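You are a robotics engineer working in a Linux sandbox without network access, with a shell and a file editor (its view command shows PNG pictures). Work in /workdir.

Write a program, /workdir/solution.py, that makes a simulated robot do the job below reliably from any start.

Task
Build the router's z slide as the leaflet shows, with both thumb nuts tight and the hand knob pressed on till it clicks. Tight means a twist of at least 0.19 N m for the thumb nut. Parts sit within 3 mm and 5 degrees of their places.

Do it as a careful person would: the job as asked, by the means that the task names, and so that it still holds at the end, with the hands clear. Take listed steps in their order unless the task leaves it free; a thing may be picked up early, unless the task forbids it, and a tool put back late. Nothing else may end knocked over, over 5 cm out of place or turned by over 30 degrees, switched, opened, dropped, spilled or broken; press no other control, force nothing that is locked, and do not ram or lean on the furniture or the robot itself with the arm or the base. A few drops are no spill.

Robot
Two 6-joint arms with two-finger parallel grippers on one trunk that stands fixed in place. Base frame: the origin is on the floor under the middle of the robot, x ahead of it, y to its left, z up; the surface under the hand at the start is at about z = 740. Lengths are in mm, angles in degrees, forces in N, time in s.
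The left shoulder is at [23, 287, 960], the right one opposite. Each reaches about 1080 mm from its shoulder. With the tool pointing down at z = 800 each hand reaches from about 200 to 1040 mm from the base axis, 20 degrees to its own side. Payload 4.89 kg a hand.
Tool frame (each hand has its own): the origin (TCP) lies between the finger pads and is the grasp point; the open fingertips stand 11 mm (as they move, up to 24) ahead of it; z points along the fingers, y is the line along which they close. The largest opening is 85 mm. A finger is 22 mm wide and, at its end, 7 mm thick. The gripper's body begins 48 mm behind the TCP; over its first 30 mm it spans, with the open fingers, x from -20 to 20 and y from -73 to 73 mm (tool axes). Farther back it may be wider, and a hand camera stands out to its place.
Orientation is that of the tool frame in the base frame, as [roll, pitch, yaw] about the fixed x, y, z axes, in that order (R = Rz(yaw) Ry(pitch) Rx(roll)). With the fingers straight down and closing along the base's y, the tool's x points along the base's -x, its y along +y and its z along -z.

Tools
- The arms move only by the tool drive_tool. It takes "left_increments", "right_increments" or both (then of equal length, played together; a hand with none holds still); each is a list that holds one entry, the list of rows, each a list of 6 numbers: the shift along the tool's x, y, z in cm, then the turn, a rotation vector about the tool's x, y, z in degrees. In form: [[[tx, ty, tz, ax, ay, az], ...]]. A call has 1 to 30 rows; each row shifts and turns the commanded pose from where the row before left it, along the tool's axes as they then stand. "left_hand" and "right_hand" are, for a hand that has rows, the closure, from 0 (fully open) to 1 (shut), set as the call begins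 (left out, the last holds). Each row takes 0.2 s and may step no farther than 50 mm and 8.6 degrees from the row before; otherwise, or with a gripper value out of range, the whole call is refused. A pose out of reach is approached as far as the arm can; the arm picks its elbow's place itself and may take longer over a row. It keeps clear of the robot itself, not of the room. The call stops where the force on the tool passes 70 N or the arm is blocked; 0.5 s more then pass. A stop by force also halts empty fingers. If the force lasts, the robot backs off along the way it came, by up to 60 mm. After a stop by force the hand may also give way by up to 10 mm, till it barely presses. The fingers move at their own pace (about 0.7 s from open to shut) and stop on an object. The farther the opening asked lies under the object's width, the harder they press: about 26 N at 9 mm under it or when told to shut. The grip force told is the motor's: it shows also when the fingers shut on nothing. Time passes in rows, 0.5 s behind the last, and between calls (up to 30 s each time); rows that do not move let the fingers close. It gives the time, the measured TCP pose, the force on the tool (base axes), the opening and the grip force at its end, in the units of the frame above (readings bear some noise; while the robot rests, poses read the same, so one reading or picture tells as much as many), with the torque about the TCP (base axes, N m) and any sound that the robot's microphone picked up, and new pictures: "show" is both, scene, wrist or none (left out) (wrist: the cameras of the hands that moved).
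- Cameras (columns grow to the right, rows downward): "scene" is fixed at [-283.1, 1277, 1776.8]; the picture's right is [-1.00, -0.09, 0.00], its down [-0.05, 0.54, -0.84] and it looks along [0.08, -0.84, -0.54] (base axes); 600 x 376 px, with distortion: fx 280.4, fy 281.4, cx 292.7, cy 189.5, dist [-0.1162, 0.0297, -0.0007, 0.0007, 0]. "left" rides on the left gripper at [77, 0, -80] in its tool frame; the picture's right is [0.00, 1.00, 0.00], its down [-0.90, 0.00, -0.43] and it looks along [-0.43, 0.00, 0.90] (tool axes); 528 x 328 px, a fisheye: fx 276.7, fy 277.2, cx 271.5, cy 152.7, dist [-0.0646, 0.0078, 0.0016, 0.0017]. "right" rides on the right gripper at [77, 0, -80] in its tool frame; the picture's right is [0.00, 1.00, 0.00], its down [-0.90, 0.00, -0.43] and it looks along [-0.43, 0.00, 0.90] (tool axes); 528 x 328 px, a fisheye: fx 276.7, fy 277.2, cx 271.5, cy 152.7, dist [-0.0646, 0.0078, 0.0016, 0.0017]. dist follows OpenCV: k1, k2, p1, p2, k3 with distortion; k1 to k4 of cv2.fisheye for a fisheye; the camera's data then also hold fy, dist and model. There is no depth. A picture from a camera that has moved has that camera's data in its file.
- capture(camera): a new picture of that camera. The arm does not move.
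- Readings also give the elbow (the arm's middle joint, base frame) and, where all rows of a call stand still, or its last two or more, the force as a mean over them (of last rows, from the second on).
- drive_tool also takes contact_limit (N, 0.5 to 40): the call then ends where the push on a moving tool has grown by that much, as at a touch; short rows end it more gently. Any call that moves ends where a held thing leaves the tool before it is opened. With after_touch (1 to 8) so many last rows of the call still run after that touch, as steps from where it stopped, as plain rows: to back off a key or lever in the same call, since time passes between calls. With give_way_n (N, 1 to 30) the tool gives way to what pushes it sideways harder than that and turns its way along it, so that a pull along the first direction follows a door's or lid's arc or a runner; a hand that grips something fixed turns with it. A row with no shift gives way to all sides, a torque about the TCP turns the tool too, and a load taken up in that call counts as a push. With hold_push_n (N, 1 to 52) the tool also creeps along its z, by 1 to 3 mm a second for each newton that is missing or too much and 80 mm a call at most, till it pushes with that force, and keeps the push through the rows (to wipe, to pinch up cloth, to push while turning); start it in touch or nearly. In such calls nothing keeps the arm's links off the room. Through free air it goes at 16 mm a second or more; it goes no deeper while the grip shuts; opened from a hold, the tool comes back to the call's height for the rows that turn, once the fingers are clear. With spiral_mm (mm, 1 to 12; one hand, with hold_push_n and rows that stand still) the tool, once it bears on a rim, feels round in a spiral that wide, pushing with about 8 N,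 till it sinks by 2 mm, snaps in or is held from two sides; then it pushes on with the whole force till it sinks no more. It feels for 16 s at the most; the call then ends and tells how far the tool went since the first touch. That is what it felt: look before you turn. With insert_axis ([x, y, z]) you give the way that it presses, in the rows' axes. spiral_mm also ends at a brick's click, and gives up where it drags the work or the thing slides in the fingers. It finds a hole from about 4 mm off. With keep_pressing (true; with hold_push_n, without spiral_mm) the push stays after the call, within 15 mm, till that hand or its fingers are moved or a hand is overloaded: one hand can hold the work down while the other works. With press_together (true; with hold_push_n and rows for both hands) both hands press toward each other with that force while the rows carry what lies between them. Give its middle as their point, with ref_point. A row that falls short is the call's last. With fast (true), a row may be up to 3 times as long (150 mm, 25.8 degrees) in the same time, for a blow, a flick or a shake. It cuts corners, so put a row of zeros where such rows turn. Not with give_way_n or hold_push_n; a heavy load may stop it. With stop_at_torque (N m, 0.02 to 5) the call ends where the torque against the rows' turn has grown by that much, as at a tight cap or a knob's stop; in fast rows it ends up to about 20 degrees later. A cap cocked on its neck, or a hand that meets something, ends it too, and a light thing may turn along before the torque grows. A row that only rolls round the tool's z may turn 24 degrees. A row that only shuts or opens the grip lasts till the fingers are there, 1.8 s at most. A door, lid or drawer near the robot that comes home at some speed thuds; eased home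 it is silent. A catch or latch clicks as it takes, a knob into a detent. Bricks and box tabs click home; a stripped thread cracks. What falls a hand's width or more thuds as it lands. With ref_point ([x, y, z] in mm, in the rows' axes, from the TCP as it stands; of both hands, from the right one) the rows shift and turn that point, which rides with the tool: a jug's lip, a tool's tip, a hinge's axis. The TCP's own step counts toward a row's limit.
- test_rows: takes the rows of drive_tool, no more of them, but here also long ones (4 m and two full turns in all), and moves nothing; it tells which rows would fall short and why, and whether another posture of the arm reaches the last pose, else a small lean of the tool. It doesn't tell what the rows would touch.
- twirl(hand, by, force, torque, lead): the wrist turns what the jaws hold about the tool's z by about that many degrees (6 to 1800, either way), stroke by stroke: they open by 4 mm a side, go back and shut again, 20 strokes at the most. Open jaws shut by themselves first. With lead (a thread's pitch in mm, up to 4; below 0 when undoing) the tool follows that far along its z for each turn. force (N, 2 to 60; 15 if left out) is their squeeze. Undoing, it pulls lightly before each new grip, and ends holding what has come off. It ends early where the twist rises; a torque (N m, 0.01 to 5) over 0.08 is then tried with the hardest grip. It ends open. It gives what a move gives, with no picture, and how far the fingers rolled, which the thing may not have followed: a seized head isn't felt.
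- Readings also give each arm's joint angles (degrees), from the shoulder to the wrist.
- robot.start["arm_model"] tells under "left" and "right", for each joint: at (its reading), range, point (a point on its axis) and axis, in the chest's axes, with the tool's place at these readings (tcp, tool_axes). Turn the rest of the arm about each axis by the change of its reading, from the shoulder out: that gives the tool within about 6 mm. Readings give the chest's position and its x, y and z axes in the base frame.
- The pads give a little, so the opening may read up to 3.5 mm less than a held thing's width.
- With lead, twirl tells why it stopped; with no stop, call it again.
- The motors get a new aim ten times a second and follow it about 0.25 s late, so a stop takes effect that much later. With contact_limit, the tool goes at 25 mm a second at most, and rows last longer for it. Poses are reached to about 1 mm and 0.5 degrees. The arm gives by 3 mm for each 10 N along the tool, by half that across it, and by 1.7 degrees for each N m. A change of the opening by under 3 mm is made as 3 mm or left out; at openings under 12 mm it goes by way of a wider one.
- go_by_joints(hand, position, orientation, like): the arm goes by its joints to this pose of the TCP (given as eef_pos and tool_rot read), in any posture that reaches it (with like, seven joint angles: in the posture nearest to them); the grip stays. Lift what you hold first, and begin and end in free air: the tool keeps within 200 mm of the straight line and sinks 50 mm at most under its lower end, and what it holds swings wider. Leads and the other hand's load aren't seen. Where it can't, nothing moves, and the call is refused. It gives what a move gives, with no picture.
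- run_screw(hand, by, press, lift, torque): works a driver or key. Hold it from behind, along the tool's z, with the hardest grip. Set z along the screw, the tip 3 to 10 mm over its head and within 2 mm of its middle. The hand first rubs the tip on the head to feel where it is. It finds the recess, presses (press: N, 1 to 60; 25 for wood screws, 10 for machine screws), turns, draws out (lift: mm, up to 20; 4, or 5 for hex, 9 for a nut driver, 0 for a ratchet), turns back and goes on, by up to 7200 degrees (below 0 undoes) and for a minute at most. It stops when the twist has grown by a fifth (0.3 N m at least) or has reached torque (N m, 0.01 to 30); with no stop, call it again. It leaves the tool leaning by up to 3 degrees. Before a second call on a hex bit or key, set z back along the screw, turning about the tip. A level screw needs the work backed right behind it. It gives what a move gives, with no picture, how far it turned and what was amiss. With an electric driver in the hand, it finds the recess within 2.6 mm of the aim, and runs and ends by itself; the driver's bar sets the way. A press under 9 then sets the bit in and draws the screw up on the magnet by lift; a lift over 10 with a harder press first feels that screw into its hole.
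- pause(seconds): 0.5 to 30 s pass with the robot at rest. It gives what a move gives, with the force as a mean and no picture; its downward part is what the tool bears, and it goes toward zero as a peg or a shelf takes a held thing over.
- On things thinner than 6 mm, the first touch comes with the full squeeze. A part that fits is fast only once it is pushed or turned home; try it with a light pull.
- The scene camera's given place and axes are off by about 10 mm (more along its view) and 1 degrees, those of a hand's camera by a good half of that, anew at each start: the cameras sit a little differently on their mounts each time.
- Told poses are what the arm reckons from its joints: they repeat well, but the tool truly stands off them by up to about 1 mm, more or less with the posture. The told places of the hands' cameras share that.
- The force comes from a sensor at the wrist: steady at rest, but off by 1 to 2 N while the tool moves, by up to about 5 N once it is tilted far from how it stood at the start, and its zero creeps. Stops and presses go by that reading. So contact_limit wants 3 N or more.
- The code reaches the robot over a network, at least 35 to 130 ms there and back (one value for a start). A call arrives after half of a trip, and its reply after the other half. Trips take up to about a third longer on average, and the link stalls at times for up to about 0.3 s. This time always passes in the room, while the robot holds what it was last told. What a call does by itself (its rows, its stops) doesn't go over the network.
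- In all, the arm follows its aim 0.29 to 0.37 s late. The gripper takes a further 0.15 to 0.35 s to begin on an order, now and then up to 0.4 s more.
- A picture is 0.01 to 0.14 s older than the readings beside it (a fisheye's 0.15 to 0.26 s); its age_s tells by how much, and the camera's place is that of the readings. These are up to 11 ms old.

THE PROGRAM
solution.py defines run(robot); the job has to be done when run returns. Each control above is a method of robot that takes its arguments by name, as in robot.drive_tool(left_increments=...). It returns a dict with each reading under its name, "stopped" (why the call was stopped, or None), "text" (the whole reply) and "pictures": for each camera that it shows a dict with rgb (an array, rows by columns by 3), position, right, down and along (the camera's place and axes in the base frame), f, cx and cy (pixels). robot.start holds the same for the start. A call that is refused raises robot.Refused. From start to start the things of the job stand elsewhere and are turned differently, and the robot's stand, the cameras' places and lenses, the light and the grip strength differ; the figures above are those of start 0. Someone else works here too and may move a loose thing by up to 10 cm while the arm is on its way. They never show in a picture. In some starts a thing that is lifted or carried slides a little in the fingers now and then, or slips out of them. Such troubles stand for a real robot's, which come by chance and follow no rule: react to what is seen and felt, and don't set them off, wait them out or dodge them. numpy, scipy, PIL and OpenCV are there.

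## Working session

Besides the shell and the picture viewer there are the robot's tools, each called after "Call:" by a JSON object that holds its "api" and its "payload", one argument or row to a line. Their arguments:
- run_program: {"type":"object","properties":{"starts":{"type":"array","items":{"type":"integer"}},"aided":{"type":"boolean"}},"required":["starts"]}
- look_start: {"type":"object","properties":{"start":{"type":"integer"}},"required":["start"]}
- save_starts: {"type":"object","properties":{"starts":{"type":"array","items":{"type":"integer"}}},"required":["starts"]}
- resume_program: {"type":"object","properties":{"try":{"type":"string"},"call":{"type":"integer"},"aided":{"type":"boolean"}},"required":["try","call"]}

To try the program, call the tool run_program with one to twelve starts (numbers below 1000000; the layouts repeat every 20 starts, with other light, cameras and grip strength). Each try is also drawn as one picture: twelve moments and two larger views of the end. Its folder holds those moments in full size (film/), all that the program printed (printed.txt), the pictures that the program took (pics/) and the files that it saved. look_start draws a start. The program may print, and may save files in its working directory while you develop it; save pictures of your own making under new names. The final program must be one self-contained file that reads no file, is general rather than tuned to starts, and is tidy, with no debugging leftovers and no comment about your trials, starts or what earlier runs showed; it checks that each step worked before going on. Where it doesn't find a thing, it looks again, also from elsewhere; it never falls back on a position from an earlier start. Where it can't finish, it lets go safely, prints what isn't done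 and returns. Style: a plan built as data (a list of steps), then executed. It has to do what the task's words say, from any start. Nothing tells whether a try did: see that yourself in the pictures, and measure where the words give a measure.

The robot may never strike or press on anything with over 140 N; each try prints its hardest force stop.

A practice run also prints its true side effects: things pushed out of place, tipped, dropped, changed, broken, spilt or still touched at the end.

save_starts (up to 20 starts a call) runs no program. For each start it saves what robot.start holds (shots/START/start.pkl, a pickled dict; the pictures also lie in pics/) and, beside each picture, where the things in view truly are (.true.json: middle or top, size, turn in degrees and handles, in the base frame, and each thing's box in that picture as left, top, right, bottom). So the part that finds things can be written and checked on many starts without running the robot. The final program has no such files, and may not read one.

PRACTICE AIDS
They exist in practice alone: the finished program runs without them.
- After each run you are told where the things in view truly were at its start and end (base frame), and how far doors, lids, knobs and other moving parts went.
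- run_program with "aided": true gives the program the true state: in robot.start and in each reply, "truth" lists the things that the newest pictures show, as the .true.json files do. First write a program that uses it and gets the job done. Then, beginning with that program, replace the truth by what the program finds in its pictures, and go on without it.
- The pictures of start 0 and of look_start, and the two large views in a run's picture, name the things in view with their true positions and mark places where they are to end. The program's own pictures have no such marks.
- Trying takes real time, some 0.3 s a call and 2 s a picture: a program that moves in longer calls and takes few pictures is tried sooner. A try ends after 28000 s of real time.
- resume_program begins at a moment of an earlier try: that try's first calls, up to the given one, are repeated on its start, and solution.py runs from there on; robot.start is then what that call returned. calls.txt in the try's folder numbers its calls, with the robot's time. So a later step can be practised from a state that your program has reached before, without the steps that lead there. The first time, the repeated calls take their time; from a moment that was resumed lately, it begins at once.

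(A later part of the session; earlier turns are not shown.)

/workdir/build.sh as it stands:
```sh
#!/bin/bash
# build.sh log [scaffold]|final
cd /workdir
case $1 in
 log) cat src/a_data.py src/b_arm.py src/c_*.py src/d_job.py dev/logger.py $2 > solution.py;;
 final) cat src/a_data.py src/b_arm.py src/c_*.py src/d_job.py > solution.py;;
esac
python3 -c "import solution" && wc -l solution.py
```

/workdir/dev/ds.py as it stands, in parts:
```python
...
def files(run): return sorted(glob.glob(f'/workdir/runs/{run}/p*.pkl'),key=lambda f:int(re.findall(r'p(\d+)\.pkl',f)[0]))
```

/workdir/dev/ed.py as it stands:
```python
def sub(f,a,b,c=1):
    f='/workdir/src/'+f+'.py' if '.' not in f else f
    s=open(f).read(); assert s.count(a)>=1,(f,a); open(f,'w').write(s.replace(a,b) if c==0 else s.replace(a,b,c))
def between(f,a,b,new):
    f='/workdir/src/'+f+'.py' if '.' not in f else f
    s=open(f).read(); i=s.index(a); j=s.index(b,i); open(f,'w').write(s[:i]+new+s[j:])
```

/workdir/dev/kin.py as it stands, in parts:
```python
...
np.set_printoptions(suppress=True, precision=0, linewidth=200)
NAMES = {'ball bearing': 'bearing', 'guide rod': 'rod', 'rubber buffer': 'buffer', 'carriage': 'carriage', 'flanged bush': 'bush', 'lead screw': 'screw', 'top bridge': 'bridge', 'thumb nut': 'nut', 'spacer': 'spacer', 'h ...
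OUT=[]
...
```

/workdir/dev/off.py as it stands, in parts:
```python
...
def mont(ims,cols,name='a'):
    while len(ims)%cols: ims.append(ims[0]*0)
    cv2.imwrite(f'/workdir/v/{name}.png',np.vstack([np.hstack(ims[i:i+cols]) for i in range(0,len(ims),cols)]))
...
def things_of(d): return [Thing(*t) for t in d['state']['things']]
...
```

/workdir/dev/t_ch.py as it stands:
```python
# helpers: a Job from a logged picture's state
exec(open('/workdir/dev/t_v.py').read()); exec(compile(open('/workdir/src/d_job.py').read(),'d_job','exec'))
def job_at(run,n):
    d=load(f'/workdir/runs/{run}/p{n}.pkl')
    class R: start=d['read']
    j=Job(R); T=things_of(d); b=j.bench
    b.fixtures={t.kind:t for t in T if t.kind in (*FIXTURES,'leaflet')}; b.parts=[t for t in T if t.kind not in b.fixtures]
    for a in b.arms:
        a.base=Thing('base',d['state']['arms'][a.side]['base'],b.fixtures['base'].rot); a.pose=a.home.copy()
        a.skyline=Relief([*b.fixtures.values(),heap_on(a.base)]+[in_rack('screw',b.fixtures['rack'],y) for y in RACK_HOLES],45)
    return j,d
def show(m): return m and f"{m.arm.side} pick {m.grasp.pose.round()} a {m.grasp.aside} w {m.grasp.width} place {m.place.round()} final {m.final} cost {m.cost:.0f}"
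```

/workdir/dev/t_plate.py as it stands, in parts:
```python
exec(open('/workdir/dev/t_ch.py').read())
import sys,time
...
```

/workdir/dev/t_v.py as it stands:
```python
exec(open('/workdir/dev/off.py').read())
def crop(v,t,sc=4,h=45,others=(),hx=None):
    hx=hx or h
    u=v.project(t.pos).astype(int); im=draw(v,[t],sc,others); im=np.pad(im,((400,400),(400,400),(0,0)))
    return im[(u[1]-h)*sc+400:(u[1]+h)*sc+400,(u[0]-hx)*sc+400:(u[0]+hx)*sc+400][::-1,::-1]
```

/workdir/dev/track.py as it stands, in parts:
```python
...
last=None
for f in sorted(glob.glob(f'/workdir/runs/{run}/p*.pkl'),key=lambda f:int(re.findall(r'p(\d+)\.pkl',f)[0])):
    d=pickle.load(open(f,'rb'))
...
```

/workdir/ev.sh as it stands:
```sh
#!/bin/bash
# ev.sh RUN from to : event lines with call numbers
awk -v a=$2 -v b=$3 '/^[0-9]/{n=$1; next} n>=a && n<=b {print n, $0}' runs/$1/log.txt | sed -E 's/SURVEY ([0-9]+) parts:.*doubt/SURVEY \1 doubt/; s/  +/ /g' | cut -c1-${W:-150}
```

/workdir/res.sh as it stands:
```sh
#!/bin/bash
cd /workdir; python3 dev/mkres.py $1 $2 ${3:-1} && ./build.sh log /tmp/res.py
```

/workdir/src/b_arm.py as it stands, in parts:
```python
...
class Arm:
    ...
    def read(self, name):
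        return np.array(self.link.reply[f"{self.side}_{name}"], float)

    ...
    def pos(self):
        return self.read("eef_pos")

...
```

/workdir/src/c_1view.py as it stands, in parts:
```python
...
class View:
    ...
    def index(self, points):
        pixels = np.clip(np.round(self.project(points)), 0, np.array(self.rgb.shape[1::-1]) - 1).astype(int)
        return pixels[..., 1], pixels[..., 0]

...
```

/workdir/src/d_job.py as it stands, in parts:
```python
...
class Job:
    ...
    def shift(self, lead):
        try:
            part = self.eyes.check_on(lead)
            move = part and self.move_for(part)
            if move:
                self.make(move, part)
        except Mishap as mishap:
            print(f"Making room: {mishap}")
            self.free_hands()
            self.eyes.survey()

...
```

```bash
cd /workdir/dev; export OMP_NUM_THREADS=1; python3 - <<'E'
exec(open('/workdir/dev/t_ch.py').read())
run='034_start97'
F=[int(re.findall(r'p(\d+)\.pkl',f)[0]) for f in files(run)]
ims=[]
for n in (521,595,702,817):
    i=F.index(n); v=lv(run,F[i-1]); 
    x=[x for x in v.d['truth'] if x['name']=='top bridge'][0]
    print(n,x['centre'],x['turn'] if 'turn' in x else x, [(t.kind,t.pos.round().tolist()) for t in things_of(v.d) if not t.fitted and t.kind not in('leaflet',)] if n==521 else '')
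    ims.append(v.rgb.astype(np.uint8)[::-1,::-1,::-1])
mont(ims,2)
E
```

```text
521 [621.0, 101.0, 747.0] {'name': 'top bridge', 'centre': [621.0, 101.0, 747.0], 'size': [148.0, 40.0, 14.0], 'yaw': -93.0, 'tilt': 0, 'foot_top_z': [740.0, 754.0]} [('base', [695.0, 49.0, 740.0]), ('board', [711.0, -166.0, 740.0]), ('rack', [746.0, 264.0, 740.0]), ('knob', [508.0, 21.0, 750.0]), ('nut', [775.0, -13.0, 748.0]), ('nut', [534.0, 83.0, 748.0]), ('bearing', [699.0, -118.0, 752.0]), ('spacer', [776.0, -57.0, 745.0]), ('bridge', [621.0, 100.0, 747.0])]
595 [615.0, 25.0, 747.0] {'name': 'top bridge', 'centre': [615.0, 25.0, 747.0], 'size': [148.0, 40.0, 14.0], 'yaw': -94.0, 'tilt': 0, 'foot_top_z': [740.0, 754.0]} 
702 [611.0, -9.0, 747.0] {'name': 'top bridge', 'centre': [611.0, -9.0, 747.0], 'size': [148.0, 40.0, 14.0], 'yaw': -96.0, 'tilt': 0, 'foot_top_z': [740.0, 754.0]} 
817 [606.0, -44.0, 747.0] {'name': 'top bridge', 'centre': [606.0, -44.0, 747.0], 'size': [148.0, 40.0, 14.0], 'yaw': -97.0, 'tilt': 0, 'foot_top_z': [740.0, 754.0]} 
```

View /workdir/v/a.png

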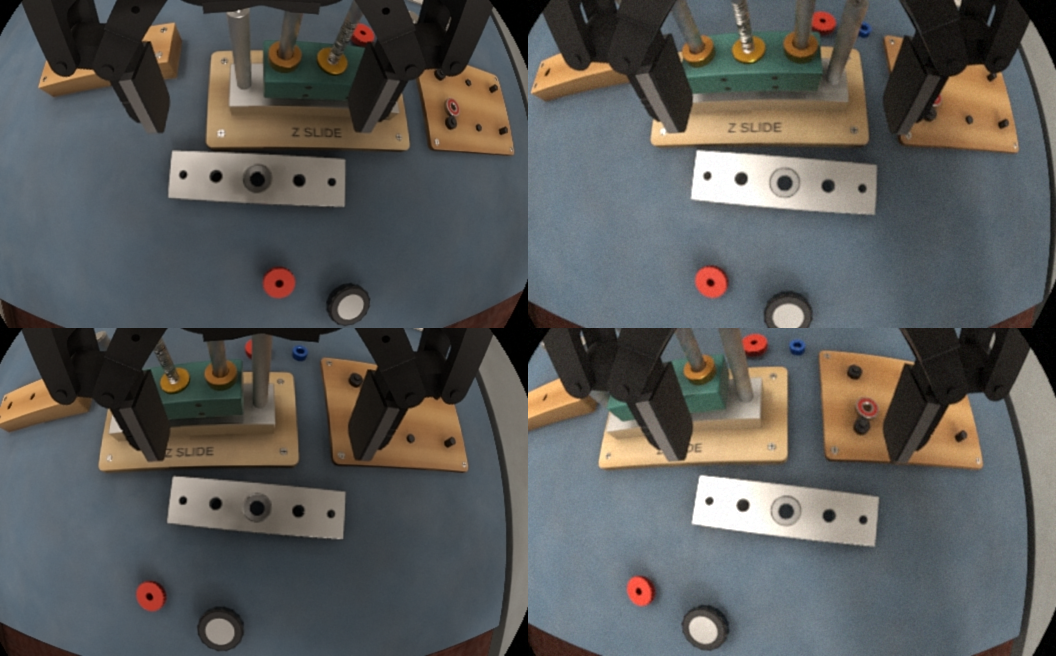

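```bash
cd /workdir; cat dev/mkres.py; ./res.sh 034_start95 196 2
```

```text
# mkres.py RUN CALL [steps] : writes /tmp/res.py, a scaffold that goes on from that call (as after a mishap)
import sys,glob,re,pickle,numpy as np
run,call=sys.argv[1],int(sys.argv[2]); n=int(sys.argv[3]) if len(sys.argv)>3 else 99
F=sorted((int(re.findall(r'p(\d+)\.pkl',f)[0]),f) for f in glob.glob(f'/workdir/runs/{run}/p*.pkl'))
M={}; st=None
for k,f in [x for x in F if x[0]>call][:1]+[x for x in F if x[0]<=call][::-1]:
    d=pickle.load(open(f,'rb')); s=d['state']; st=st or s
    M.setdefault(d['side'],(s['mount'].tolist(),s['base'][0].tolist(),s['base'][1].tolist()))
    if len(M)==2: break
T=[(k,p.tolist(),r.tolist(),f) for k,p,r,f in st['things']]
open('/tmp/res.py','w').write(f'''

def _main(job):
    b = job.bench
    for a in b.arms:
        m, p, r = {M!r}[a.side]; a.mount = np.array(m); a.base = Thing('base', np.array(p), np.array(r))
    T = [Thing(k, np.array(p), np.array(r), f) for k, p, r, f in {T!r}]
    b.fixtures = {{t.kind: t for t in T if t.kind in (*FIXTURES, 'leaflet')}}; b.parts = [t for t in T if t.kind not in b.fixtures]
    for a in b.arms: a.skyline = Relief([*b.fixtures.values(), heap_on(a.base)] + [in_rack('screw', b.fixtures['rack'], y) for y in RACK_HOLES], 45)
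    i = [s.name for s in PLAN].index({st['step'][0]!r}); first = [1]; old = Job.bring
    def bring(s, step):
        if first: first.pop(); raise Mishap('resumed')
        return old(s, step)
    Job.bring = bring
    try:
        for step in PLAN[i:i + {n}]: job.do(step)
        print('The z slide is built.')
    except Mishap as m: print('Stopped', m)
''')
print(st['step'][0])
second guide rod
2084 solution.py
```

Call:
{"api": "resume_program", "payload": {
  "try": "034_start95",
  "call": 196,
  "aided": true
}}

```text
start 95: the program ran to its end; ended at 712 s after 120 calls; force stops 0; side effects: none; picture: runs/035_start95/film.png
truly, at the start (base frame, mm): ball bearing middle [775.0, -103.0, 752.0], turned -80.0 degrees; guide rod middle [795.0, 370.0, 809.0], turned -90.0 degrees; rubber buffer middle [585.0, -101.0, 745.0], turned 166.0 degrees; flanged bush middle [632.0, 110.0, 757.0], turned 9.0 degrees; ball bearing middle [734.0, -103.0, 754.0], turned -104.0 degrees; guide rod middle [795.0, 260.0, 809.0], turned -90.0 degrees; rubber buffer middle [766.0, -247.0, 745.0], turned -7.0 degrees; flanged bush middle [636.0, 28.0, 757.0], turned -72.0 degrees; carriage middle [661.0, 327.0, 754.0], turned 72.0 degrees; lead screw middle [795.0, 315.0, 816.0], turned -90.0 degrees; top bridge middle [601.0, 213.0, 747.0], turned 177.0 degrees; spacer middle [562.0, -21.0, 745.0], turned -156.0 degrees; thumb nut middle [806.0, 164.0, 748.0], turned 159.0 degrees; thumb nut middle [751.0, -14.0, 748.0], turned -33.0 degrees; hand knob middle [573.0, 104.0, 750.0], turned -14.0 degrees
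truly, at the end (base frame, mm): ball bearing middle [775.0, -103.0, 752.0], turned -80.0 degrees; guide rod middle [745.0, 134.0, 817.0], turned 159.0 degrees; rubber buffer middle [745.0, 66.0, 779.0], turned -128.0 degrees; flanged bush middle [632.0, 110.0, 757.0], turned 9.0 degrees; ball bearing middle [745.0, 100.0, 773.0], turned -57.0 degrees; guide rod middle [745.0, 66.0, 817.0], turned -158.0 degrees; rubber buffer middle [766.0, -247.0, 745.0], turned -7.0 degrees; flanged bush middle [636.0, 28.0, 757.0], turned -72.0 degrees; carriage middle [661.0, 327.0, 754.0], turned 72.0 degrees; lead screw middle [795.0, 315.0, 816.0], turned -90.0 degrees; top bridge middle [601.0, 213.0, 747.0], turned 177.0 degrees; spacer middle [562.0, -21.0, 745.0], turned -156.0 degrees; thumb nut middle [545.0, -200.0, 748.0], turned 159.0 degrees; thumb nut middle [626.0, -167.0, 748.0], turned -132.0 degrees; hand knob middle [573.0, 104.0, 750.0], turned -14.0 degrees; slide leaflet middle [1001.0, 71.0, 873.0], turned -76.0 degrees
truly, parts that move: flat box lid flap turns from 90 (shut) to 0 (open) degrees: 0 at the start, 0 to 0 on the way, 0 at the end
```

```bash
cd /workdir; ./ev.sh 035_start95 1 400 | cut -c1-150 | head; ./res.sh 034_start98 573 5
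```

```text
9 SEAT 0.14 dz 14.2 None
26 ok SURVEY 15 doubt 
35 EXAM 0.17 rod [746.4 135.2 817. ] T0/0 err [ 1.4 69.2 0. ]
53 ok SURVEY 15 doubt rod rod rod rod rod
61 ok EXAM 0.67 rod [737.9 275.3 801. ] T0/0 err [0.9 1.3 0. ]
61 ok MOVE left pick [738 275 856 0 0] a 0 w 10.0 place [746 135 872 -68 0] cost 5
64 ok CONF q 0.67 shift [ 1.1 -0.4 0. ] rod [739. 275. 801.] T0/0 err [2. 1. 0.]
74 HELD [2.1 0.2 0. ] m 0.65 rod [744.9 137.1 859.6] T1/0 err [ 0.9 1.1 -0.4]
76 ok WORK True calls 1 left -7.0
82 ok PRESS rod -0.6
upper bearing
2084 solution.py
```

Call:
{"api": "resume_program", "payload": {
  "try": "034_start98",
  "call": 573,
  "aided": true
}}

```text
start 98: the program ran to its end; ended at 2252 s after 211 calls; force stops 0; side effects: none; picture: runs/036_start98/film.png
truly, at the start (base frame, mm): ball bearing middle [782.0, -187.0, 752.0], turned -89.0 degrees; guide rod middle [845.0, 270.0, 809.0], turned -90.0 degrees; rubber buffer middle [737.0, -144.0, 745.0], turned 96.0 degrees; flanged bush middle [692.0, -145.0, 757.0], turned -37.0 degrees; ball bearing middle [830.0, -179.0, 752.0], turned -86.0 degrees; guide rod middle [845.0, 160.0, 809.0], turned -90.0 degrees; rubber buffer middle [648.0, -71.0, 745.0], turned -80.0 degrees; flanged bush middle [913.0, -171.0, 757.0], turned 79.0 degrees; carriage middle [641.0, 217.0, 754.0], turned -94.0 degrees; lead screw middle [845.0, 215.0, 816.0], turned -90.0 degrees; top bridge middle [742.0, 142.0, 747.0], turned 66.0 degrees; spacer middle [1010.0, -296.0, 745.0], turned 76.0 degrees; thumb nut middle [723.0, -325.0, 748.0], turned -86.0 degrees; thumb nut middle [902.0, -249.0, 748.0], turned -6.0 degrees; hand knob middle [687.0, -257.0, 750.0], turned -72.0 degrees
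truly, at the end (base frame, mm): ball bearing middle [796.0, 0.0, 878.0], turned -77.0 degrees; guide rod middle [795.0, 34.0, 817.0], turned -147.0 degrees; flanged bush middle [795.0, -34.0, 803.0], turned -132.0 degrees; guide rod middle [795.0, -34.0, 817.0], turned -79.0 degrees; flanged bush middle [795.0, 34.0, 803.0], turned 142.0 degrees; carriage middle [795.0, 0.0, 798.0], turned -90.0 degrees; lead screw middle [795.0, 0.0, 837.0], turned -22.0 degrees; top bridge middle [796.0, -1.0, 873.0], turned 90.0 degrees; spacer middle [796.0, 0.0, 887.0], turned 149.0 degrees; thumb nut middle [795.0, 62.0, 887.0], turned -51.0 degrees; thumb nut middle [795.0, -62.0, 887.0], turned 30.0 degrees; hand knob middle [795.0, 0.0, 902.0], turned -5.0 degrees; slide leaflet middle [1074.0, 112.0, 873.0], turned -75.0 degrees; flat box right lid wing middle [668.0, 664.0, 741.0], turned to 0.0 degrees (shut 90.0, open 0.0)
truly, parts that move: flat box right lid wing turns from 90 (shut) to 0 (open) degrees: 0 at the start, 0 to 0 on the way, 0 at the end; flat box lid flap turns from 90 (shut) to 0 (open) degrees: 0 at the start, 0 to 0 on the way, 0 at the end; flat box right back ear turns from 90 (shut) to 0 (open) degrees: 0 at the start, 0 to 0 on the way, 0 at the end
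```

```bash
cd /workdir; PYTHONPATH=dev python3 - <<'E'
from ed import *
sub('d_job','''        except Mishap as mishap:
            print(f"Stopped: {mishap}. Not done:''','''        except Exception as trouble:
            print(f"Stopped: {trouble}. Not done:''')
E
./ev.sh 036_start98 1 400 | cut -c1-150 | head -12; ./build.sh log; cat sm.sh sd.sh; df -h /workdir | tail -1; du -sh runs
```

```text
7 SEAT 0.00 dz None None
24 ok SURVEY 15 doubt 
30 ok EXAM 0.54 bearing [790.7 -48. 883.5] T0/0 err [-1.3 -0. -0.5]
30 ok MOVE right pick [791 -48 905 90 0] a 0 w 22.0 place [795 -1 900 90 0] cost 12
34 ok CONF q 0.74 shift [ 1.5 -0.2 0. ] bearing [792.2 -48.2 883.5] T0/0 err [ 0.2 -0.2 -0.5]
44 HELD [ 0.8 -0.1 -1.9] m 0.63 bearing [796.2 -1.7 924.3] T1/0 err [ 0.2 -1.7 2.3]
46 ok WORK True calls 1 left 0.8
52 ok PRESS bearing 0.5
55 ok SEAT 0.66 dz 1.2 bearing [794.4 -1.6 879.7] T0/0 err [-0.6 -1.6 0.7]
55 STEP first thumb nut
64 ok EXAM 0.75 nut [ 902.4 -250.1 747.6] T0/0 err [ 0.4 -1.1 -0.4]
64 ok MOVE right pick [ 902 -250 768 0 0] a 0 w 26.0 place [795 -63 913 68 0] cost 7
2066 solution.py
#!/bin/bash
# summary of the logs of a run number
for d in /workdir/runs/$1*; do echo "== $(basename $d) $(grep -o ' t=[0-9]*' $d/log.txt | tail -1) calls $(grep -c '^[0-9]' $d/log.txt)"; awk '/^[0-9]/{n=$1; next} /^STEP/{s=$2 " " $3 " " $4; next} !/^  ok|WORK True calls [23] /{print n, (s?"["s"]":""), $0; s=""}' $d/log.txt | tr -s ' ' | cut -c1-${2:-150} | head -${3:-22}; done
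#!/bin/bash
# one line per drop: where it fell, what followed
for d in /workdir/runs/$1*; do echo "== $(basename $d) calls $(grep -c '^[0-9]' $d/log.txt) $(tail -3 $d/log.txt | grep -o 'is built\|Stopped: .*\|Error.*' | cut -c1-70)"; awk '/^[0-9]/{n=$1; next}
/^STEP/{if(l)print l " +" n-n0; l=""; s=$2 " " $3; k=0; next}
/DROP/{l=n " " s " off" $NF ":"; n0=n; next}
/left the tool/&&!l{l=n " " s " SLIP:"; n0=n; next}
l&&k<'${2:-9}'{ if(/MISSING/){l=l " M";k++} else if(/EXAM/){sub(/.*EXAM /,""); sub(/ err.*/,""); gsub(/[a-z]+ \[ */,"["); gsub(/\.[0-9]* /," "); gsub(/\.[0-9]*\]/,"]"); gsub(/ +/," "); sub(/^0 /,""); l=l " " $0; k++} else if(/NO MOVE/){l=l " NOMOVE";k++} else if(/^  MOVE/){l=l " relay";k++} else if(/SHOVE/){l=l " shove" $NF;k++} else if(/ok SEAT/){l=l " seat" $5;k++} else if(/^[a-zA-Z]/&&!/on purpose/){sub(/^[^:]*: /,""); l=l " <" substr($0,1,45) ">";k++} }
END{if(l)print l " +" n-n0}' $d/log.txt | cut -c1-${3:-230}; done
/dev/vda        252G   13G   69G  16% /
12G	runs
```

Call:
{"api": "run_program", "payload": {
  "starts": [100,101,102,103,104,105,106,107,108,109],
  "aided": true
}}

```text
start 100: the program ran to its end; ended at 2046 s after 695 calls; force stops 0; side effects: none; picture: runs/037_start100/film.png
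truly, at the start (base frame, mm): ball bearing middle [783.0, -206.0, 755.0], turned -83.0 degrees; guide rod middle [845.0, 270.0, 809.0], turned -90.0 degrees; rubber buffer middle [881.0, 42.0, 745.0], turned -39.0 degrees; flanged bush middle [991.0, -247.0, 757.0], turned -39.0 degrees; ball bearing middle [827.0, -178.0, 752.0], turned -86.0 degrees; guide rod middle [845.0, 160.0, 809.0], turned -90.0 degrees; rubber buffer middle [792.0, -262.0, 753.0], turned 91.0 degrees; flanged bush middle [691.0, -72.0, 757.0], turned 165.0 degrees; carriage middle [716.0, 241.0, 754.0], turned 9.0 degrees; lead screw middle [845.0, 215.0, 816.0], turned -90.0 degrees; top bridge middle [653.0, 48.0, 747.0], turned 11.0 degrees; spacer middle [685.0, -126.0, 745.0], turned -65.0 degrees; thumb nut middle [660.0, -209.0, 748.0], turned -152.0 degrees; thumb nut middle [627.0, -21.0, 748.0], turned 125.0 degrees; hand knob middle [870.0, -14.0, 750.0], turned -6.0 degrees
truly, at the end (base frame, mm): ball bearing middle [795.0, 0.0, 878.0], turned -78.0 degrees; guide rod middle [795.0, 34.0, 817.0], turned -169.0 degrees; flanged bush middle [795.0, 34.0, 803.0], turned 33.0 degrees; guide rod middle [795.0, -34.0, 817.0], turned -159.0 degrees; flanged bush middle [795.0, -34.0, 803.0], turned -120.0 degrees; carriage middle [795.0, -1.0, 798.0], turned 90.0 degrees; lead screw middle [795.0, 0.0, 837.0], turned -90.0 degrees; top bridge middle [795.0, 0.0, 873.0], turned 90.0 degrees; spacer middle [795.0, 0.0, 887.0], turned 3.0 degrees; thumb nut middle [795.0, 62.0, 887.0], turned -121.0 degrees; thumb nut middle [795.0, -62.0, 887.0], turned 161.0 degrees; hand knob middle [795.0, 0.0, 902.0], turned -41.0 degrees; flat box right lid wing middle [668.0, 664.0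, 741.0], turned to 0.0 degrees (shut 90.0, open 0.0)
truly, parts that move: flat box right lid wing turns from 90 (shut) to 0 (open) degrees: 0 at the start, 0 to 0 on the way, 0 at the end; flat box lid flap turns from 90 (shut) to 0 (open) degrees: 0 at the start, 0 to 0 on the way, 0 at the end

start 101: the program ran to its end; ended at 1624 s after 585 calls; force stops 0; side effects: none; picture: runs/037_start101/film.png
truly, at the start (base frame, mm): ball bearing middle [589.0, -178.0, 752.0], turned -77.0 degrees; guide rod middle [645.0, 270.0, 809.0], turned -90.0 degrees; rubber buffer middle [442.0, -275.0, 745.0], turned -133.0 degrees; flanged bush middle [673.0, -57.0, 757.0], turned 175.0 degrees; ball bearing middle [640.0, -160.0, 760.0], turned -90.0 degrees; guide rod middle [645.0, 160.0, 809.0], turned -90.0 degrees; rubber buffer middle [498.0, -12.0, 745.0], turned -92.0 degrees; flanged bush middle [407.0, -332.0, 757.0], turned -105.0 degrees; carriage middle [549.0, 251.0, 754.0], turned 166.0 degrees; lead screw middle [645.0, 215.0, 816.0], turned -90.0 degrees; top bridge middle [474.0, 140.0, 747.0], turned -160.0 degrees; spacer middle [387.0, -17.0, 745.0], turned -16.0 degrees; thumb nut middle [565.0, -109.0, 748.0], turned -131.0 degrees; thumb nut middle [535.0, -267.0, 748.0], turned 133.0 degrees; hand knob middle [349.0, 43.0, 750.0], turned 117.0 degrees; flat box lid flap middle [570.0, 570.0, 741.0], turned to 0.0 degrees (shut 90.0, open 0.0)
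truly, at the end (base frame, mm): ball bearing middle [595.0, 0.0, 878.0], turned -78.0 degrees; guide rod middle [595.0, 34.0, 817.0], turned -158.0 degrees; flanged bush middle [595.0, -34.0, 803.0], turned -133.0 degrees; guide rod middle [595.0, -34.0, 817.0], turned -157.0 degrees; flanged bush middle [595.0, 34.0, 803.0], turned -22.0 degrees; carriage middle [595.0, 0.0, 798.0], turned 90.0 degrees; lead screw middle [595.0, 0.0, 837.0], turned -90.0 degrees; top bridge middle [596.0, 0.0, 873.0], turned -90.0 degrees; spacer middle [595.0, 0.0, 887.0], turned 51.0 degrees; thumb nut middle [595.0, -62.0, 887.0], turned -10.0 degrees; thumb nut middle [595.0, 62.0, 887.0], turned 168.0 degrees; hand knob middle [595.0, 0.0, 902.0], turned 50.0 degrees; flat box lid flap middle [570.0, 570.0, 741.0], turned to 0.0 degrees (shut 90.0, open 0.0); flat box right lid wing middle [468.0, 664.0, 741.0], turned to 0.0 degrees (shut 90.0, open 0.0); flat box lid middle [570.0, 667.0, 741.0], turned to 0.0 degrees (shut 90.0, open 0.0); motor terminal middle [570.0, -749.0, 761.0], turned -90.0 degrees
truly, parts that move: flat box lid flap turns from 90 (shut) to 0 (open) degrees: 0 at the start, 0 to 0 on the way, 0 at the end; flat box right lid wing turns from 90 (shut) to 0 (open) degrees: 0 at the start, 0 to 0 on the way, 0 at the end; flat box lid turns from 90 (shut) to 0 (open) degrees: 0 at the start, 0 to 0 on the way, 0 at the end; flat box right back ear turns from 90 (shut) to 0 (open) degrees: 0 at the start, 0 to 0 on the way, 0 at the end; flat box left lid wing turns from 90 (shut) to 0 (open) degrees: 0 at the start, 0 to 0 on the way, 0 at the end; flat box back wall turns from 90 (shut) to 0 (open) degrees: -0 at the start, -0 to -0 on the way, -0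 at the end

start 102: the program ran to its end; ended at 1658 s after 571 calls; force stops 0; side effects: none; picture: runs/037_start102/film.png
truly, at the start (base frame, mm): ball bearing middle [692.0, -210.0, 754.0], turned -80.0 degrees; guide rod middle [745.0, 270.0, 809.0], turned -90.0 degrees; rubber buffer middle [900.0, -281.0, 745.0], turned 44.0 degrees; flanged bush middle [785.0, -322.0, 757.0], turned -3.0 degrees; ball bearing middle [720.0, -155.0, 752.0], turned -91.0 degrees; guide rod middle [745.0, 160.0, 809.0], turned -90.0 degrees; rubber buffer middle [755.0, -73.0, 745.0], turned -89.0 degrees; flanged bush middle [781.0, -19.0, 757.0], turned -153.0 degrees; carriage middle [520.0, -30.0, 754.0], turned 169.0 degrees; lead screw middle [745.0, 215.0, 816.0], turned -90.0 degrees; top bridge middle [824.0, 124.0, 747.0], turned 89.0 degrees; spacer middle [614.0, -86.0, 745.0], turned -109.0 degrees; thumb nut middle [655.0, 112.0, 748.0], turned -126.0 degrees; thumb nut middle [820.0, -159.0, 748.0], turned 164.0 degrees; hand knob middle [528.0, -316.0, 750.0], turned 72.0 degrees
truly, at the end (base frame, mm): ball bearing middle [695.0, 0.0, 878.0], turned -31.0 degrees; guide rod middle [695.0, 34.0, 817.0], turned -157.0 degrees; flanged bush middle [695.0, 34.0, 803.0], turned 79.0 degrees; guide rod middle [695.0, -34.0, 817.0], turned -167.0 degrees; rubber buffer middle [695.0, -34.0, 779.0], turned -159.0 degrees; flanged bush middle [695.0, -34.0, 803.0], turned -115.0 degrees; carriage middle [695.0, -1.0, 798.0], turned 90.0 degrees; lead screw middle [695.0, 0.0, 837.0], turned -90.0 degrees; top bridge middle [695.0, -1.0, 873.0], turned 90.0 degrees; spacer middle [695.0, 0.0, 887.0], turned -26.0 degrees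; thumb nut middle [695.0, -62.0, 887.0], turned -161.0 degrees; thumb nut middle [695.0, 62.0, 887.0], turned -160.0 degrees; hand knob middle [695.0, 0.0, 902.0], turned 140.0 degrees; flat box right lid wing middle [568.0, 664.0, 741.0], turned to 0.0 degrees (shut 90.0, open 0.0); flat box lid flap middle [670.0, 570.0, 741.0], turned to 0.0 degrees (shut 90.0, open 0.0); flat box lid middle [670.0, 667.0, 741.0], turned to 0.0 degrees (shut 90.0, open 0.0)
truly, parts that move: flat box right lid wing turns from 90 (shut) to 0 (open) degrees: 0 at the start, 0 to 0 on the way, 0 at the end; flat box lid flap turns from 90 (shut) to 0 (open) degrees: 0 at the start, 0 to 0 on the way, 0 at the end; flat box lid turns from 90 (shut) to 0 (open) degrees: 0 at the start, 0 to 0 on the way, 0 at the end; flat box right back ear turns from 90 (shut) to 0 (open) degrees: 0 at the start, 0 to 0 on the way, 0 at the end

start 103: the program ran to its end; ended at 1772 s after 626 calls; force stops 0; side effects: none; picture: runs/037_start103/film.png
truly, at the start (base frame, mm): ball bearing middle [785.0, -126.0, 755.0], turned -83.0 degrees; guide rod middle [845.0, 320.0, 809.0], turned -90.0 degrees; rubber buffer middle [597.0, 136.0, 745.0], turned -100.0 degrees; flanged bush middle [687.0, 1.0, 757.0], turned 56.0 degrees; ball bearing middle [838.0, -125.0, 756.0], turned -84.0 degrees; guide rod middle [845.0, 210.0, 809.0], turned -90.0 degrees; rubber buffer middle [653.0, 100.0, 745.0], turned -6.0 degrees; flanged bush middle [880.0, -19.0, 757.0], turned -150.0 degrees; carriage middle [708.0, 195.0, 754.0], turned -80.0 degrees; lead screw middle [845.0, 265.0, 816.0], turned -90.0 degrees; top bridge middle [610.0, 306.0, 747.0], turned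 -109.0 degrees; spacer middle [646.0, 48.0, 745.0], turned -137.0 degrees; thumb nut middle [794.0, -280.0, 748.0], turned -52.0 degrees; thumb nut middle [664.0, -211.0, 748.0], turned -119.0 degrees; hand knob middle [640.0, -142.0, 750.0], turned -5.0 degrees
truly, at the end (base frame, mm): guide rod middle [795.0, 84.0, 817.0], turned -168.0 degrees; flanged bush middle [795.0, 84.0, 803.0], turned -19.0 degrees; ball bearing middle [795.0, 50.0, 878.0], turned -89.0 degrees; guide rod middle [795.0, 16.0, 817.0], turned -158.0 degrees; rubber buffer middle [795.0, 16.0, 779.0], turned -87.0 degrees; flanged bush middle [795.0, 16.0, 803.0], turned -174.0 degrees; carriage middle [795.0, 50.0, 798.0], turned -90.0 degrees; lead screw middle [795.0, 50.0, 837.0], turned -90.0 degrees; top bridge middle [795.0, 50.0, 873.0], turned -90.0 degrees; spacer middle [795.0, 50.0, 887.0], turned 157.0 degrees; thumb nut middle [795.0, 112.0, 887.0], turned 131.0 degrees; thumb nut middle [795.0, -12.0, 887.0], turned -77.0 degrees; hand knob middle [795.0, 50.0, 902.0], turned 63.0 degrees; flat box right lid wing middle [668.0, 714.0, 741.0], turned to 0.0 degrees (shut 90.0, open 0.0)
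truly, parts that move: flat box right lid wing turns from 90 (shut) to 0 (open) degrees: 0 at the start, 0 to 0 on the way, 0 at the end; flat box lid flap turns from 90 (shut) to 0 (open) degrees: 0 at the start, 0 to 0 on the way, 0 at the end; flat box lid turns from 90 (shut) to 0 (open) degrees: 0 at the start, 0 to 0 on the way, 0 at the end

start 104: the program ran to its end; ended at 1702 s after 572 calls; force stops 0; side effects: none; picture: runs/037_start104/film.png
truly, at the start (base frame, mm): ball bearing middle [631.0, -27.0, 755.0], turned -78.0 degrees; guide rod middle [695.0, 420.0, 809.0], turned -90.0 degrees; rubber buffer middle [446.0, 101.0, 745.0], turned 130.0 degrees; flanged bush middle [544.0, 149.0, 757.0], turned -51.0 degrees; ball bearing middle [674.0, -28.0, 752.0], turned -94.0 degrees; guide rod middle [695.0, 310.0, 809.0], turned -90.0 degrees; rubber buffer middle [614.0, -192.0, 745.0], turned -15.0 degrees; flanged bush middle [444.0, -27.0, 757.0], turned -168.0 degrees; carriage middle [566.0, 273.0, 754.0], turned -130.0 degrees; lead screw middle [695.0, 365.0, 816.0], turned -90.0 degrees; top bridge middle [505.0, 470.0, 747.0], turned -57.0 degrees; spacer middle [449.0, 35.0, 745.0], turned 160.0 degrees; thumb nut middle [472.0, 174.0, 748.0], turned 161.0 degrees; thumb nut middle [496.0, -202.0, 748.0], turned 154.0 degrees; hand knob middle [722.0, 53.0, 750.0], turned 123.0 degrees
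truly, at the end (base frame, mm): guide rod middle [645.0, 184.0, 817.0], turned -169.0 degrees; rubber buffer middle [645.0, 115.0, 779.0], turned 29.0 degrees; flanged bush middle [645.0, 116.0, 803.0], turned -116.0 degrees; ball bearing middle [645.0, 150.0, 878.0], turned -45.0 degrees; guide rod middle [645.0, 116.0, 817.0], turned -152.0 degrees; flanged bush middle [645.0, 184.0, 803.0], turned -85.0 degrees; carriage middle [645.0, 150.0, 798.0], turned -90.0 degrees; lead screw middle [645.0, 150.0, 837.0], turned -79.0 degrees; top bridge middle [645.0, 150.0, 873.0], turned -90.0 degrees; spacer middle [645.0, 150.0, 887.0], turned 95.0 degrees; thumb nut middle [645.0, 88.0, 887.0], turned 62.0 degrees; thumb nut middle [645.0, 212.0, 887.0], turned -168.0 degrees; hand knob middle [645.0, 150.0, 902.0], turned 48.0 degrees; motor terminal middle [620.0, -599.0, 761.0], turned -90.0 degrees; motor terminal middle [620.0, -645.0, 761.0], turned -90.0 degrees; processor module middle [675.0, -615.0, 758.0], turned -90.0 degrees
truly, parts that move: flat box lid flap turns from 90 (shut) to 0 (open) degrees: 0 at the start, 0 to 0 on the way, 0 at the end; flat box right lid wing turns from 90 (shut) to 0 (open) degrees: 0 at the start, 0 to 0 on the way, 0 at the end; flat box lid turns from 90 (shut) to 0 (open) degrees: 0 at the start, 0 to 0 on the way, 0 at the end

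start 105: the program ran to its end; ended at 1767 s after 635 calls; force stops 0; side effects: none; picture: runs/037_start105/film.png
truly, at the start (base frame, mm): ball bearing middle [730.0, -160.0, 760.0], turned -90.0 degrees; guide rod middle [795.0, 270.0, 809.0], turned -90.0 degrees; rubber buffer middle [885.0, -75.0, 745.0], turned 5.0 degrees; flanged bush middle [632.0, -165.0, 750.0], turned -108.0 degrees; ball bearing middle [778.0, -192.0, 752.0], turned -99.0 degrees; guide rod middle [795.0, 160.0, 809.0], turned -90.0 degrees; rubber buffer middle [706.0, -345.0, 745.0], turned 102.0 degrees; flanged bush middle [838.0, -75.0, 757.0], turned -135.0 degrees; carriage middle [597.0, 193.0, 754.0], turned -82.0 degrees; lead screw middle [795.0, 215.0, 816.0], turned -90.0 degrees; top bridge middle [616.0, 22.0, 747.0], turned 179.0 degrees; spacer middle [613.0, -132.0, 745.0], turned 70.0 degrees; thumb nut middle [674.0, 112.0, 748.0], turned 11.0 degrees; thumb nut middle [539.0, -72.0, 748.0], turned -86.0 degrees; hand knob middle [709.0, 176.0, 750.0], turned -32.0 degrees
truly, at the end (base frame, mm): guide rod middle [745.0, -34.0, 817.0], turned -157.0 degrees; flanged bush middle [745.0, 34.0, 803.0], turned -83.0 degrees; ball bearing middle [745.0, 0.0, 878.0], turned -101.0 degrees; guide rod middle [745.0, 34.0, 817.0], turned -133.0 degrees; flanged bush middle [745.0, -34.0, 803.0], turned -76.0 degrees; carriage middle [745.0, 0.0, 798.0], turned -90.0 degrees; lead screw middle [745.0, 0.0, 837.0], turned -90.0 degrees; top bridge middle [746.0, 0.0, 873.0], turned 90.0 degrees; spacer middle [745.0, 0.0, 887.0], turned 139.0 degrees; thumb nut middle [745.0, -62.0, 887.0], turned -90.0 degrees; thumb nut middle [745.0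, 62.0, 887.0], turned -52.0 degrees; hand knob middle [745.0, 0.0, 902.0], turned -100.0 degrees; flat box right lid wing middle [618.0, 664.0, 741.0], turned to 0.0 degrees (shut 90.0, open 0.0); flat box lid flap middle [720.0, 570.0, 741.0], turned to 0.0 degrees (shut 90.0, open 0.0)
truly, parts that move: flat box right lid wing turns from 90 (shut) to 0 (open) degrees: 0 at the start, 0 to 0 on the way, 0 at the end; flat box lid flap turns from 90 (shut) to 0 (open) degrees: 0 at the start, 0 to 0 on the way, 0 at the end; flat box right back ear turns from 90 (shut) to 0 (open) degrees: 0 at the start, 0 to 0 on the way, 0 at the end; flat box lid turns from 90 (shut) to 0 (open) degrees: 0 at the start, 0 to 0 on the way, 0 at the end

start 106: the program ran to its end; ended at 1656 s after 573 calls; force stops 0; side effects: none; picture: runs/037_start106/film.png
truly, at the start (base frame, mm): ball bearing middle [593.0, -106.0, 752.0], turned -85.0 degrees; guide rod middle [645.0, 370.0, 809.0], turned -90.0 degrees; rubber buffer middle [481.0, 185.0, 745.0], turned 121.0 degrees; flanged bush middle [485.0, -190.0, 757.0], turned -150.0 degrees; ball bearing middle [640.0, -60.0, 760.0], turned -90.0 degrees; guide rod middle [645.0, 260.0, 809.0], turned -90.0 degrees; rubber buffer middle [705.0, 191.0, 745.0], turned -148.0 degrees; flanged bush middle [442.0, -13.0, 757.0], turned -132.0 degrees; carriage middle [691.0, 85.0, 754.0], turned -139.0 degrees; lead screw middle [645.0, 315.0, 816.0], turned -90.0 degrees; top bridge middle [556.0, 447.0, 747.0], turned 166.0 degrees; spacer middle [697.0, -46.0, 745.0], turned 37.0 degrees; thumb nut middle [481.0, -242.0, 748.0], turned -167.0 degrees; thumb nut middle [621.0, -236.0,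 748.0], turned -32.0 degrees; hand knob middle [442.0, 50.0, 750.0], turned -79.0 degrees; slide leaflet middle [858.0, 195.0, 873.0], turned -92.0 degrees
truly, at the end (base frame, mm): ball bearing middle [595.0, 100.0, 878.0], turned -33.0 degrees; guide rod middle [595.0, 134.0, 817.0], turned -158.0 degrees; rubber buffer middle [595.0, 65.0, 779.0], turned 20.0 degrees; flanged bush middle [595.0, 134.0, 803.0], turned 120.0 degrees; guide rod middle [595.0, 66.0, 817.0], turned -169.0 degrees; flanged bush middle [595.0, 66.0, 803.0], turned -58.0 degrees; carriage middle [595.0, 100.0, 798.0], turned -90.0 degrees; lead screw middle [595.0, 100.0, 837.0], turned -90.0 degrees; top bridge middle [595.0, 100.0, 873.0], turned 90.0 degrees; spacer middle [595.0, 100.0, 887.0], turned 104.0 degrees; thumb nut middle [595.0, 162.0, 887.0], turned -131.0 degrees; thumb nut middle [595.0, 38.0, 887.0], turned -52.0 degrees; hand knob middle [595.0, 100.0, 902.0], turned -146.0 degrees; motor terminal middle [570.0, -649.0, 761.0], turned -90.0 degrees; motor terminal middle [570.0, -695.0, 761.0], turned -90.0 degrees; flat box lid flap middle [570.0, 670.0, 741.0], turned to 0.0 degrees (shut 90.0, open 0.0)
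truly, parts that move: flat box lid flap turns from 90 (shut) to 0 (open) degrees: 0 at the start, 0 to 0 on the way, 0 at the end; flat box right lid wing turns from 90 (shut) to 0 (open) degrees: 0 at the start, 0 to 0 on the way, 0 at the end; flat box left lid wing turns from 90 (shut) to 0 (open) degrees: 0 at the start, 0 to 0 on the way, 0 at the end; flat box lid turns from 90 (shut) to 0 (open) degrees: 0 at the start, 0 to 0 on the way, 0 at the end; flat box back wall turns from 90 (shut) to 0 (open) degrees: -0 at the start, -0 to -0 on the way, -0 at the end

start 107: the program ran to its end; ended at 1681 s after 580 calls; force stops 0; side effects: none; picture: runs/037_start107/film.png
truly, at the start (base frame, mm): ball bearing middle [732.0, -100.0, 752.0], turned -79.0 degrees; guide rod middle [745.0, 370.0, 809.0], turned -90.0 degrees; rubber buffer middle [476.0, -37.0, 745.0], turned -12.0 degrees; flanged bush middle [823.0, 16.0, 757.0], turned 179.0 degrees; ball bearing middle [688.0, -111.0, 755.0], turned -83.0 degrees; guide rod middle [745.0, 260.0, 809.0], turned -90.0 degrees; rubber buffer middle [594.0, -241.0, 745.0], turned 141.0 degrees; flanged bush middle [760.0, 43.0, 757.0], turned -35.0 degrees; carriage middle [843.0, 376.0, 754.0], turned -37.0 degrees; lead screw middle [745.0, 315.0, 816.0], turned -90.0 degrees; top bridge middle [560.0, 30.0, 747.0], turned 107.0 degrees; spacer middle [781.0, -16.0, 745.0], turned 168.0 degrees; thumb nut middle [645.0, 224.0, 748.0], turned -173.0 degrees; thumb nut middle [524.0, -175.0, 748.0], turned 19.0 degrees; hand knob middle [519.0, -95.0, 750.0], turned -128.0 degrees
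truly, at the end (base frame, mm): guide rod middle [695.0, 134.0, 817.0], turned -168.0 degrees; rubber buffer middle [695.0, 65.0, 779.0], turned 65.0 degrees; flanged bush middle [695.0, 134.0, 803.0], turned -92.0 degrees; ball bearing middle [695.0, 100.0, 878.0], turned -36.0 degrees; guide rod middle [695.0, 66.0, 817.0], turned -158.0 degrees; flanged bush middle [695.0, 66.0, 803.0], turned -63.0 degrees; carriage middle [695.0, 100.0, 798.0], turned -89.0 degrees; lead screw middle [695.0, 100.0, 837.0], turned -90.0 degrees; top bridge middle [695.0, 100.0, 873.0], turned 90.0 degrees; spacer middle [695.0, 100.0, 887.0], turned -148.0 degrees; thumb nut middle [695.0, 38.0, 887.0], turned 154.0 degrees; thumb nut middle [695.0, 162.0, 887.0], turned 53.0 degrees; hand knob middle [695.0, 100.0, 902.0], turned -60.0 degrees; motor terminal middle [670.0, -649.0, 761.0], turned -90.0 degrees; motor terminal middle [670.0, -695.0, 761.0], turned -90.0 degrees; flat box lid flap middle [670.0, 670.0, 741.0], turned to 0.0 degrees (shut 90.0, open 0.0)
truly, parts that move: flat box lid flap turns from 90 (shut) to 0 (open) degrees: 0 at the start, 0 to 0 on the way, 0 at the end; flat box left lid wing turns from 90 (shut) to 0 (open) degrees: 0 at the start, 0 to 0 on the way, 0 at the end; flat box right lid wing turns from 90 (shut) to 0 (open) degrees: 0 at the start, 0 to 0 on the way, 0 at the end

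start 108: the program ran to its end; ended at 1752 s after 593 calls; force stops 0; side effects: none; picture: runs/037_start108/film.png
truly, at the start (base frame, mm): ball bearing middle [741.0, -196.0, 752.0], turned -86.0 degrees; guide rod middle [795.0, 270.0, 809.0], turned -90.0 degrees; rubber buffer middle [562.0, -242.0, 745.0], turned 68.0 degrees; flanged bush middle [605.0, -241.0, 757.0], turned 103.0 degrees; ball bearing middle [790.0, -160.0, 760.0], turned -90.0 degrees; guide rod middle [795.0, 160.0, 809.0], turned -90.0 degrees; rubber buffer middle [623.0, -175.0, 745.0], turned 159.0 degrees; carriage middle [623.0, 89.0, 754.0], turned 0.0 degrees; lead screw middle [795.0, 215.0, 816.0], turned -90.0 degrees; top bridge middle [658.0, 222.0, 747.0], turned 156.0 degrees; spacer middle [632.0, -136.0, 745.0], turned 34.0 degrees; thumb nut middle [816.0, 11.0, 748.0], turned 158.0 degrees; thumb nut middle [545.0, 22.0, 748.0], turned 87.0 degrees; hand knob middle [653.0, -43.0, 750.0], turned -7.0 degrees
truly, at the end (base frame, mm): ball bearing middle [745.0, 0.0, 878.0], turned -89.0 degrees; guide rod middle [745.0, 34.0, 817.0], turned -158.0 degrees; flanged bush middle [745.0, 34.0, 803.0], turned 179.0 degrees; guide rod middle [745.0, -34.0, 817.0], turned -156.0 degrees; flanged bush middle [745.0, -34.0, 803.0], turned -17.0 degrees; carriage middle [745.0, -1.0, 798.0], turned 90.0 degrees; lead screw middle [745.0, 0.0, 837.0], turned -90.0 degrees; top bridge middle [746.0, 0.0, 873.0], turned 90.0 degrees; spacer middle [745.0, 0.0, 887.0], turned 101.0 degrees; thumb nut middle [745.0, 62.0, 887.0], turned -165.0 degrees; thumb nut middle [745.0, -62.0, 887.0], turned -23.0 degrees; hand knob middle [745.0, 0.0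, 902.0], turned 60.0 degrees; flat box right lid wing middle [618.0, 664.0, 741.0], turned to 0.0 degrees (shut 90.0, open 0.0); flat box lid flap middle [720.0, 570.0, 741.0], turned to 0.0 degrees (shut 90.0, open 0.0)
truly, parts that move: flat box right lid wing turns from 90 (shut) to 0 (open) degrees: 0 at the start, 0 to 0 on the way, 0 at the end; flat box lid flap turns from 90 (shut) to 0 (open) degrees: 0 at the start, 0 to 0 on the way, 0 at the end; flat box left lid wing turns from 90 (shut) to 0 (open) degrees: 0 at the start, 0 to 0 on the way, 0 at the end; flat box right back ear turns from 90 (shut) to 0 (open) degrees: 0 at the start, 0 to 0 on the way, 0 at the end; flat box lid turns from 90 (shut) to 0 (open) degrees: 0 at the start, 0 to 0 on the way, 0 at the end

start 109: the program ran to its end; ended at 1908 s after 665 calls; force stops 0; side effects: none; picture: runs/037_start109/film.png
truly, at the start (base frame, mm): ball bearing middle [732.0, -76.0, 756.0], turned -86.0 degrees; guide rod middle [795.0, 370.0, 809.0], turned -90.0 degrees; rubber buffer middle [688.0, -163.0, 745.0], turned -130.0 degrees; flanged bush middle [885.0, -220.0, 757.0], turned 54.0 degrees; ball bearing middle [790.0, -60.0, 760.0], turned -90.0 degrees; guide rod middle [795.0, 260.0, 809.0], turned -90.0 degrees; flanged bush middle [614.0, -14.0, 757.0], turned 24.0 degrees; carriage middle [639.0, 461.0, 754.0], turned -170.0 degrees; lead screw middle [795.0, 315.0, 816.0], turned -90.0 degrees; top bridge middle [620.0, 96.0, 747.0], turned -120.0 degrees; spacer middle [569.0, -91.0, 745.0], turned 60.0 degrees; thumb nut middle [808.0, -14.0, 748.0], turned -49.0 degrees; thumb nut middle [712.0, -225.0, 748.0], turned -16.0 degrees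; hand knob middle [523.0, 83.0, 750.0], turned 89.0 degrees
truly, at the end (base frame, mm): ball bearing middle [745.0, 100.0, 878.0], turned -83.0 degrees; guide rod middle [745.0, 133.0, 817.0], turned -169.0 degrees; flanged bush middle [745.0, 133.0, 803.0], turned -13.0 degrees; guide rod middle [745.0, 65.0, 817.0], turned -143.0 degrees; rubber buffer middle [745.0, 65.0, 779.0], turned -42.0 degrees; flanged bush middle [745.0, 65.0, 803.0], turned -59.0 degrees; carriage middle [745.0, 99.0, 798.0], turned -90.0 degrees; lead screw middle [745.0, 100.0, 837.0], turned -80.0 degrees; top bridge middle [745.0, 100.0, 873.0], turned -90.0 degrees; spacer middle [745.0, 99.0, 887.0], turned 129.0 degrees; thumb nut middle [745.0, 38.0, 887.0], turned -83.0 degrees; thumb nut middle [745.0, 162.0, 887.0], turned 160.0 degrees; hand knob middle [745.0, 100.0, 902.0], turned 21.0 degrees; motor terminal middle [720.0, -649.0, 761.0], turned -90.0 degrees
truly, parts that move: flat box lid flap turns from 90 (shut) to 0 (open) degrees: 0 at the start, 0 to 0 on the way, 0 at the end; flat box right lid wing turns from 90 (shut) to 0 (open) degrees: 0 at the start, 0 to 0 on the way, 0 at the end; flat box lid turns from 90 (shut) to 0 (open) degrees: 0 at the start, 0 to 0 on the way, 0 at the end
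```

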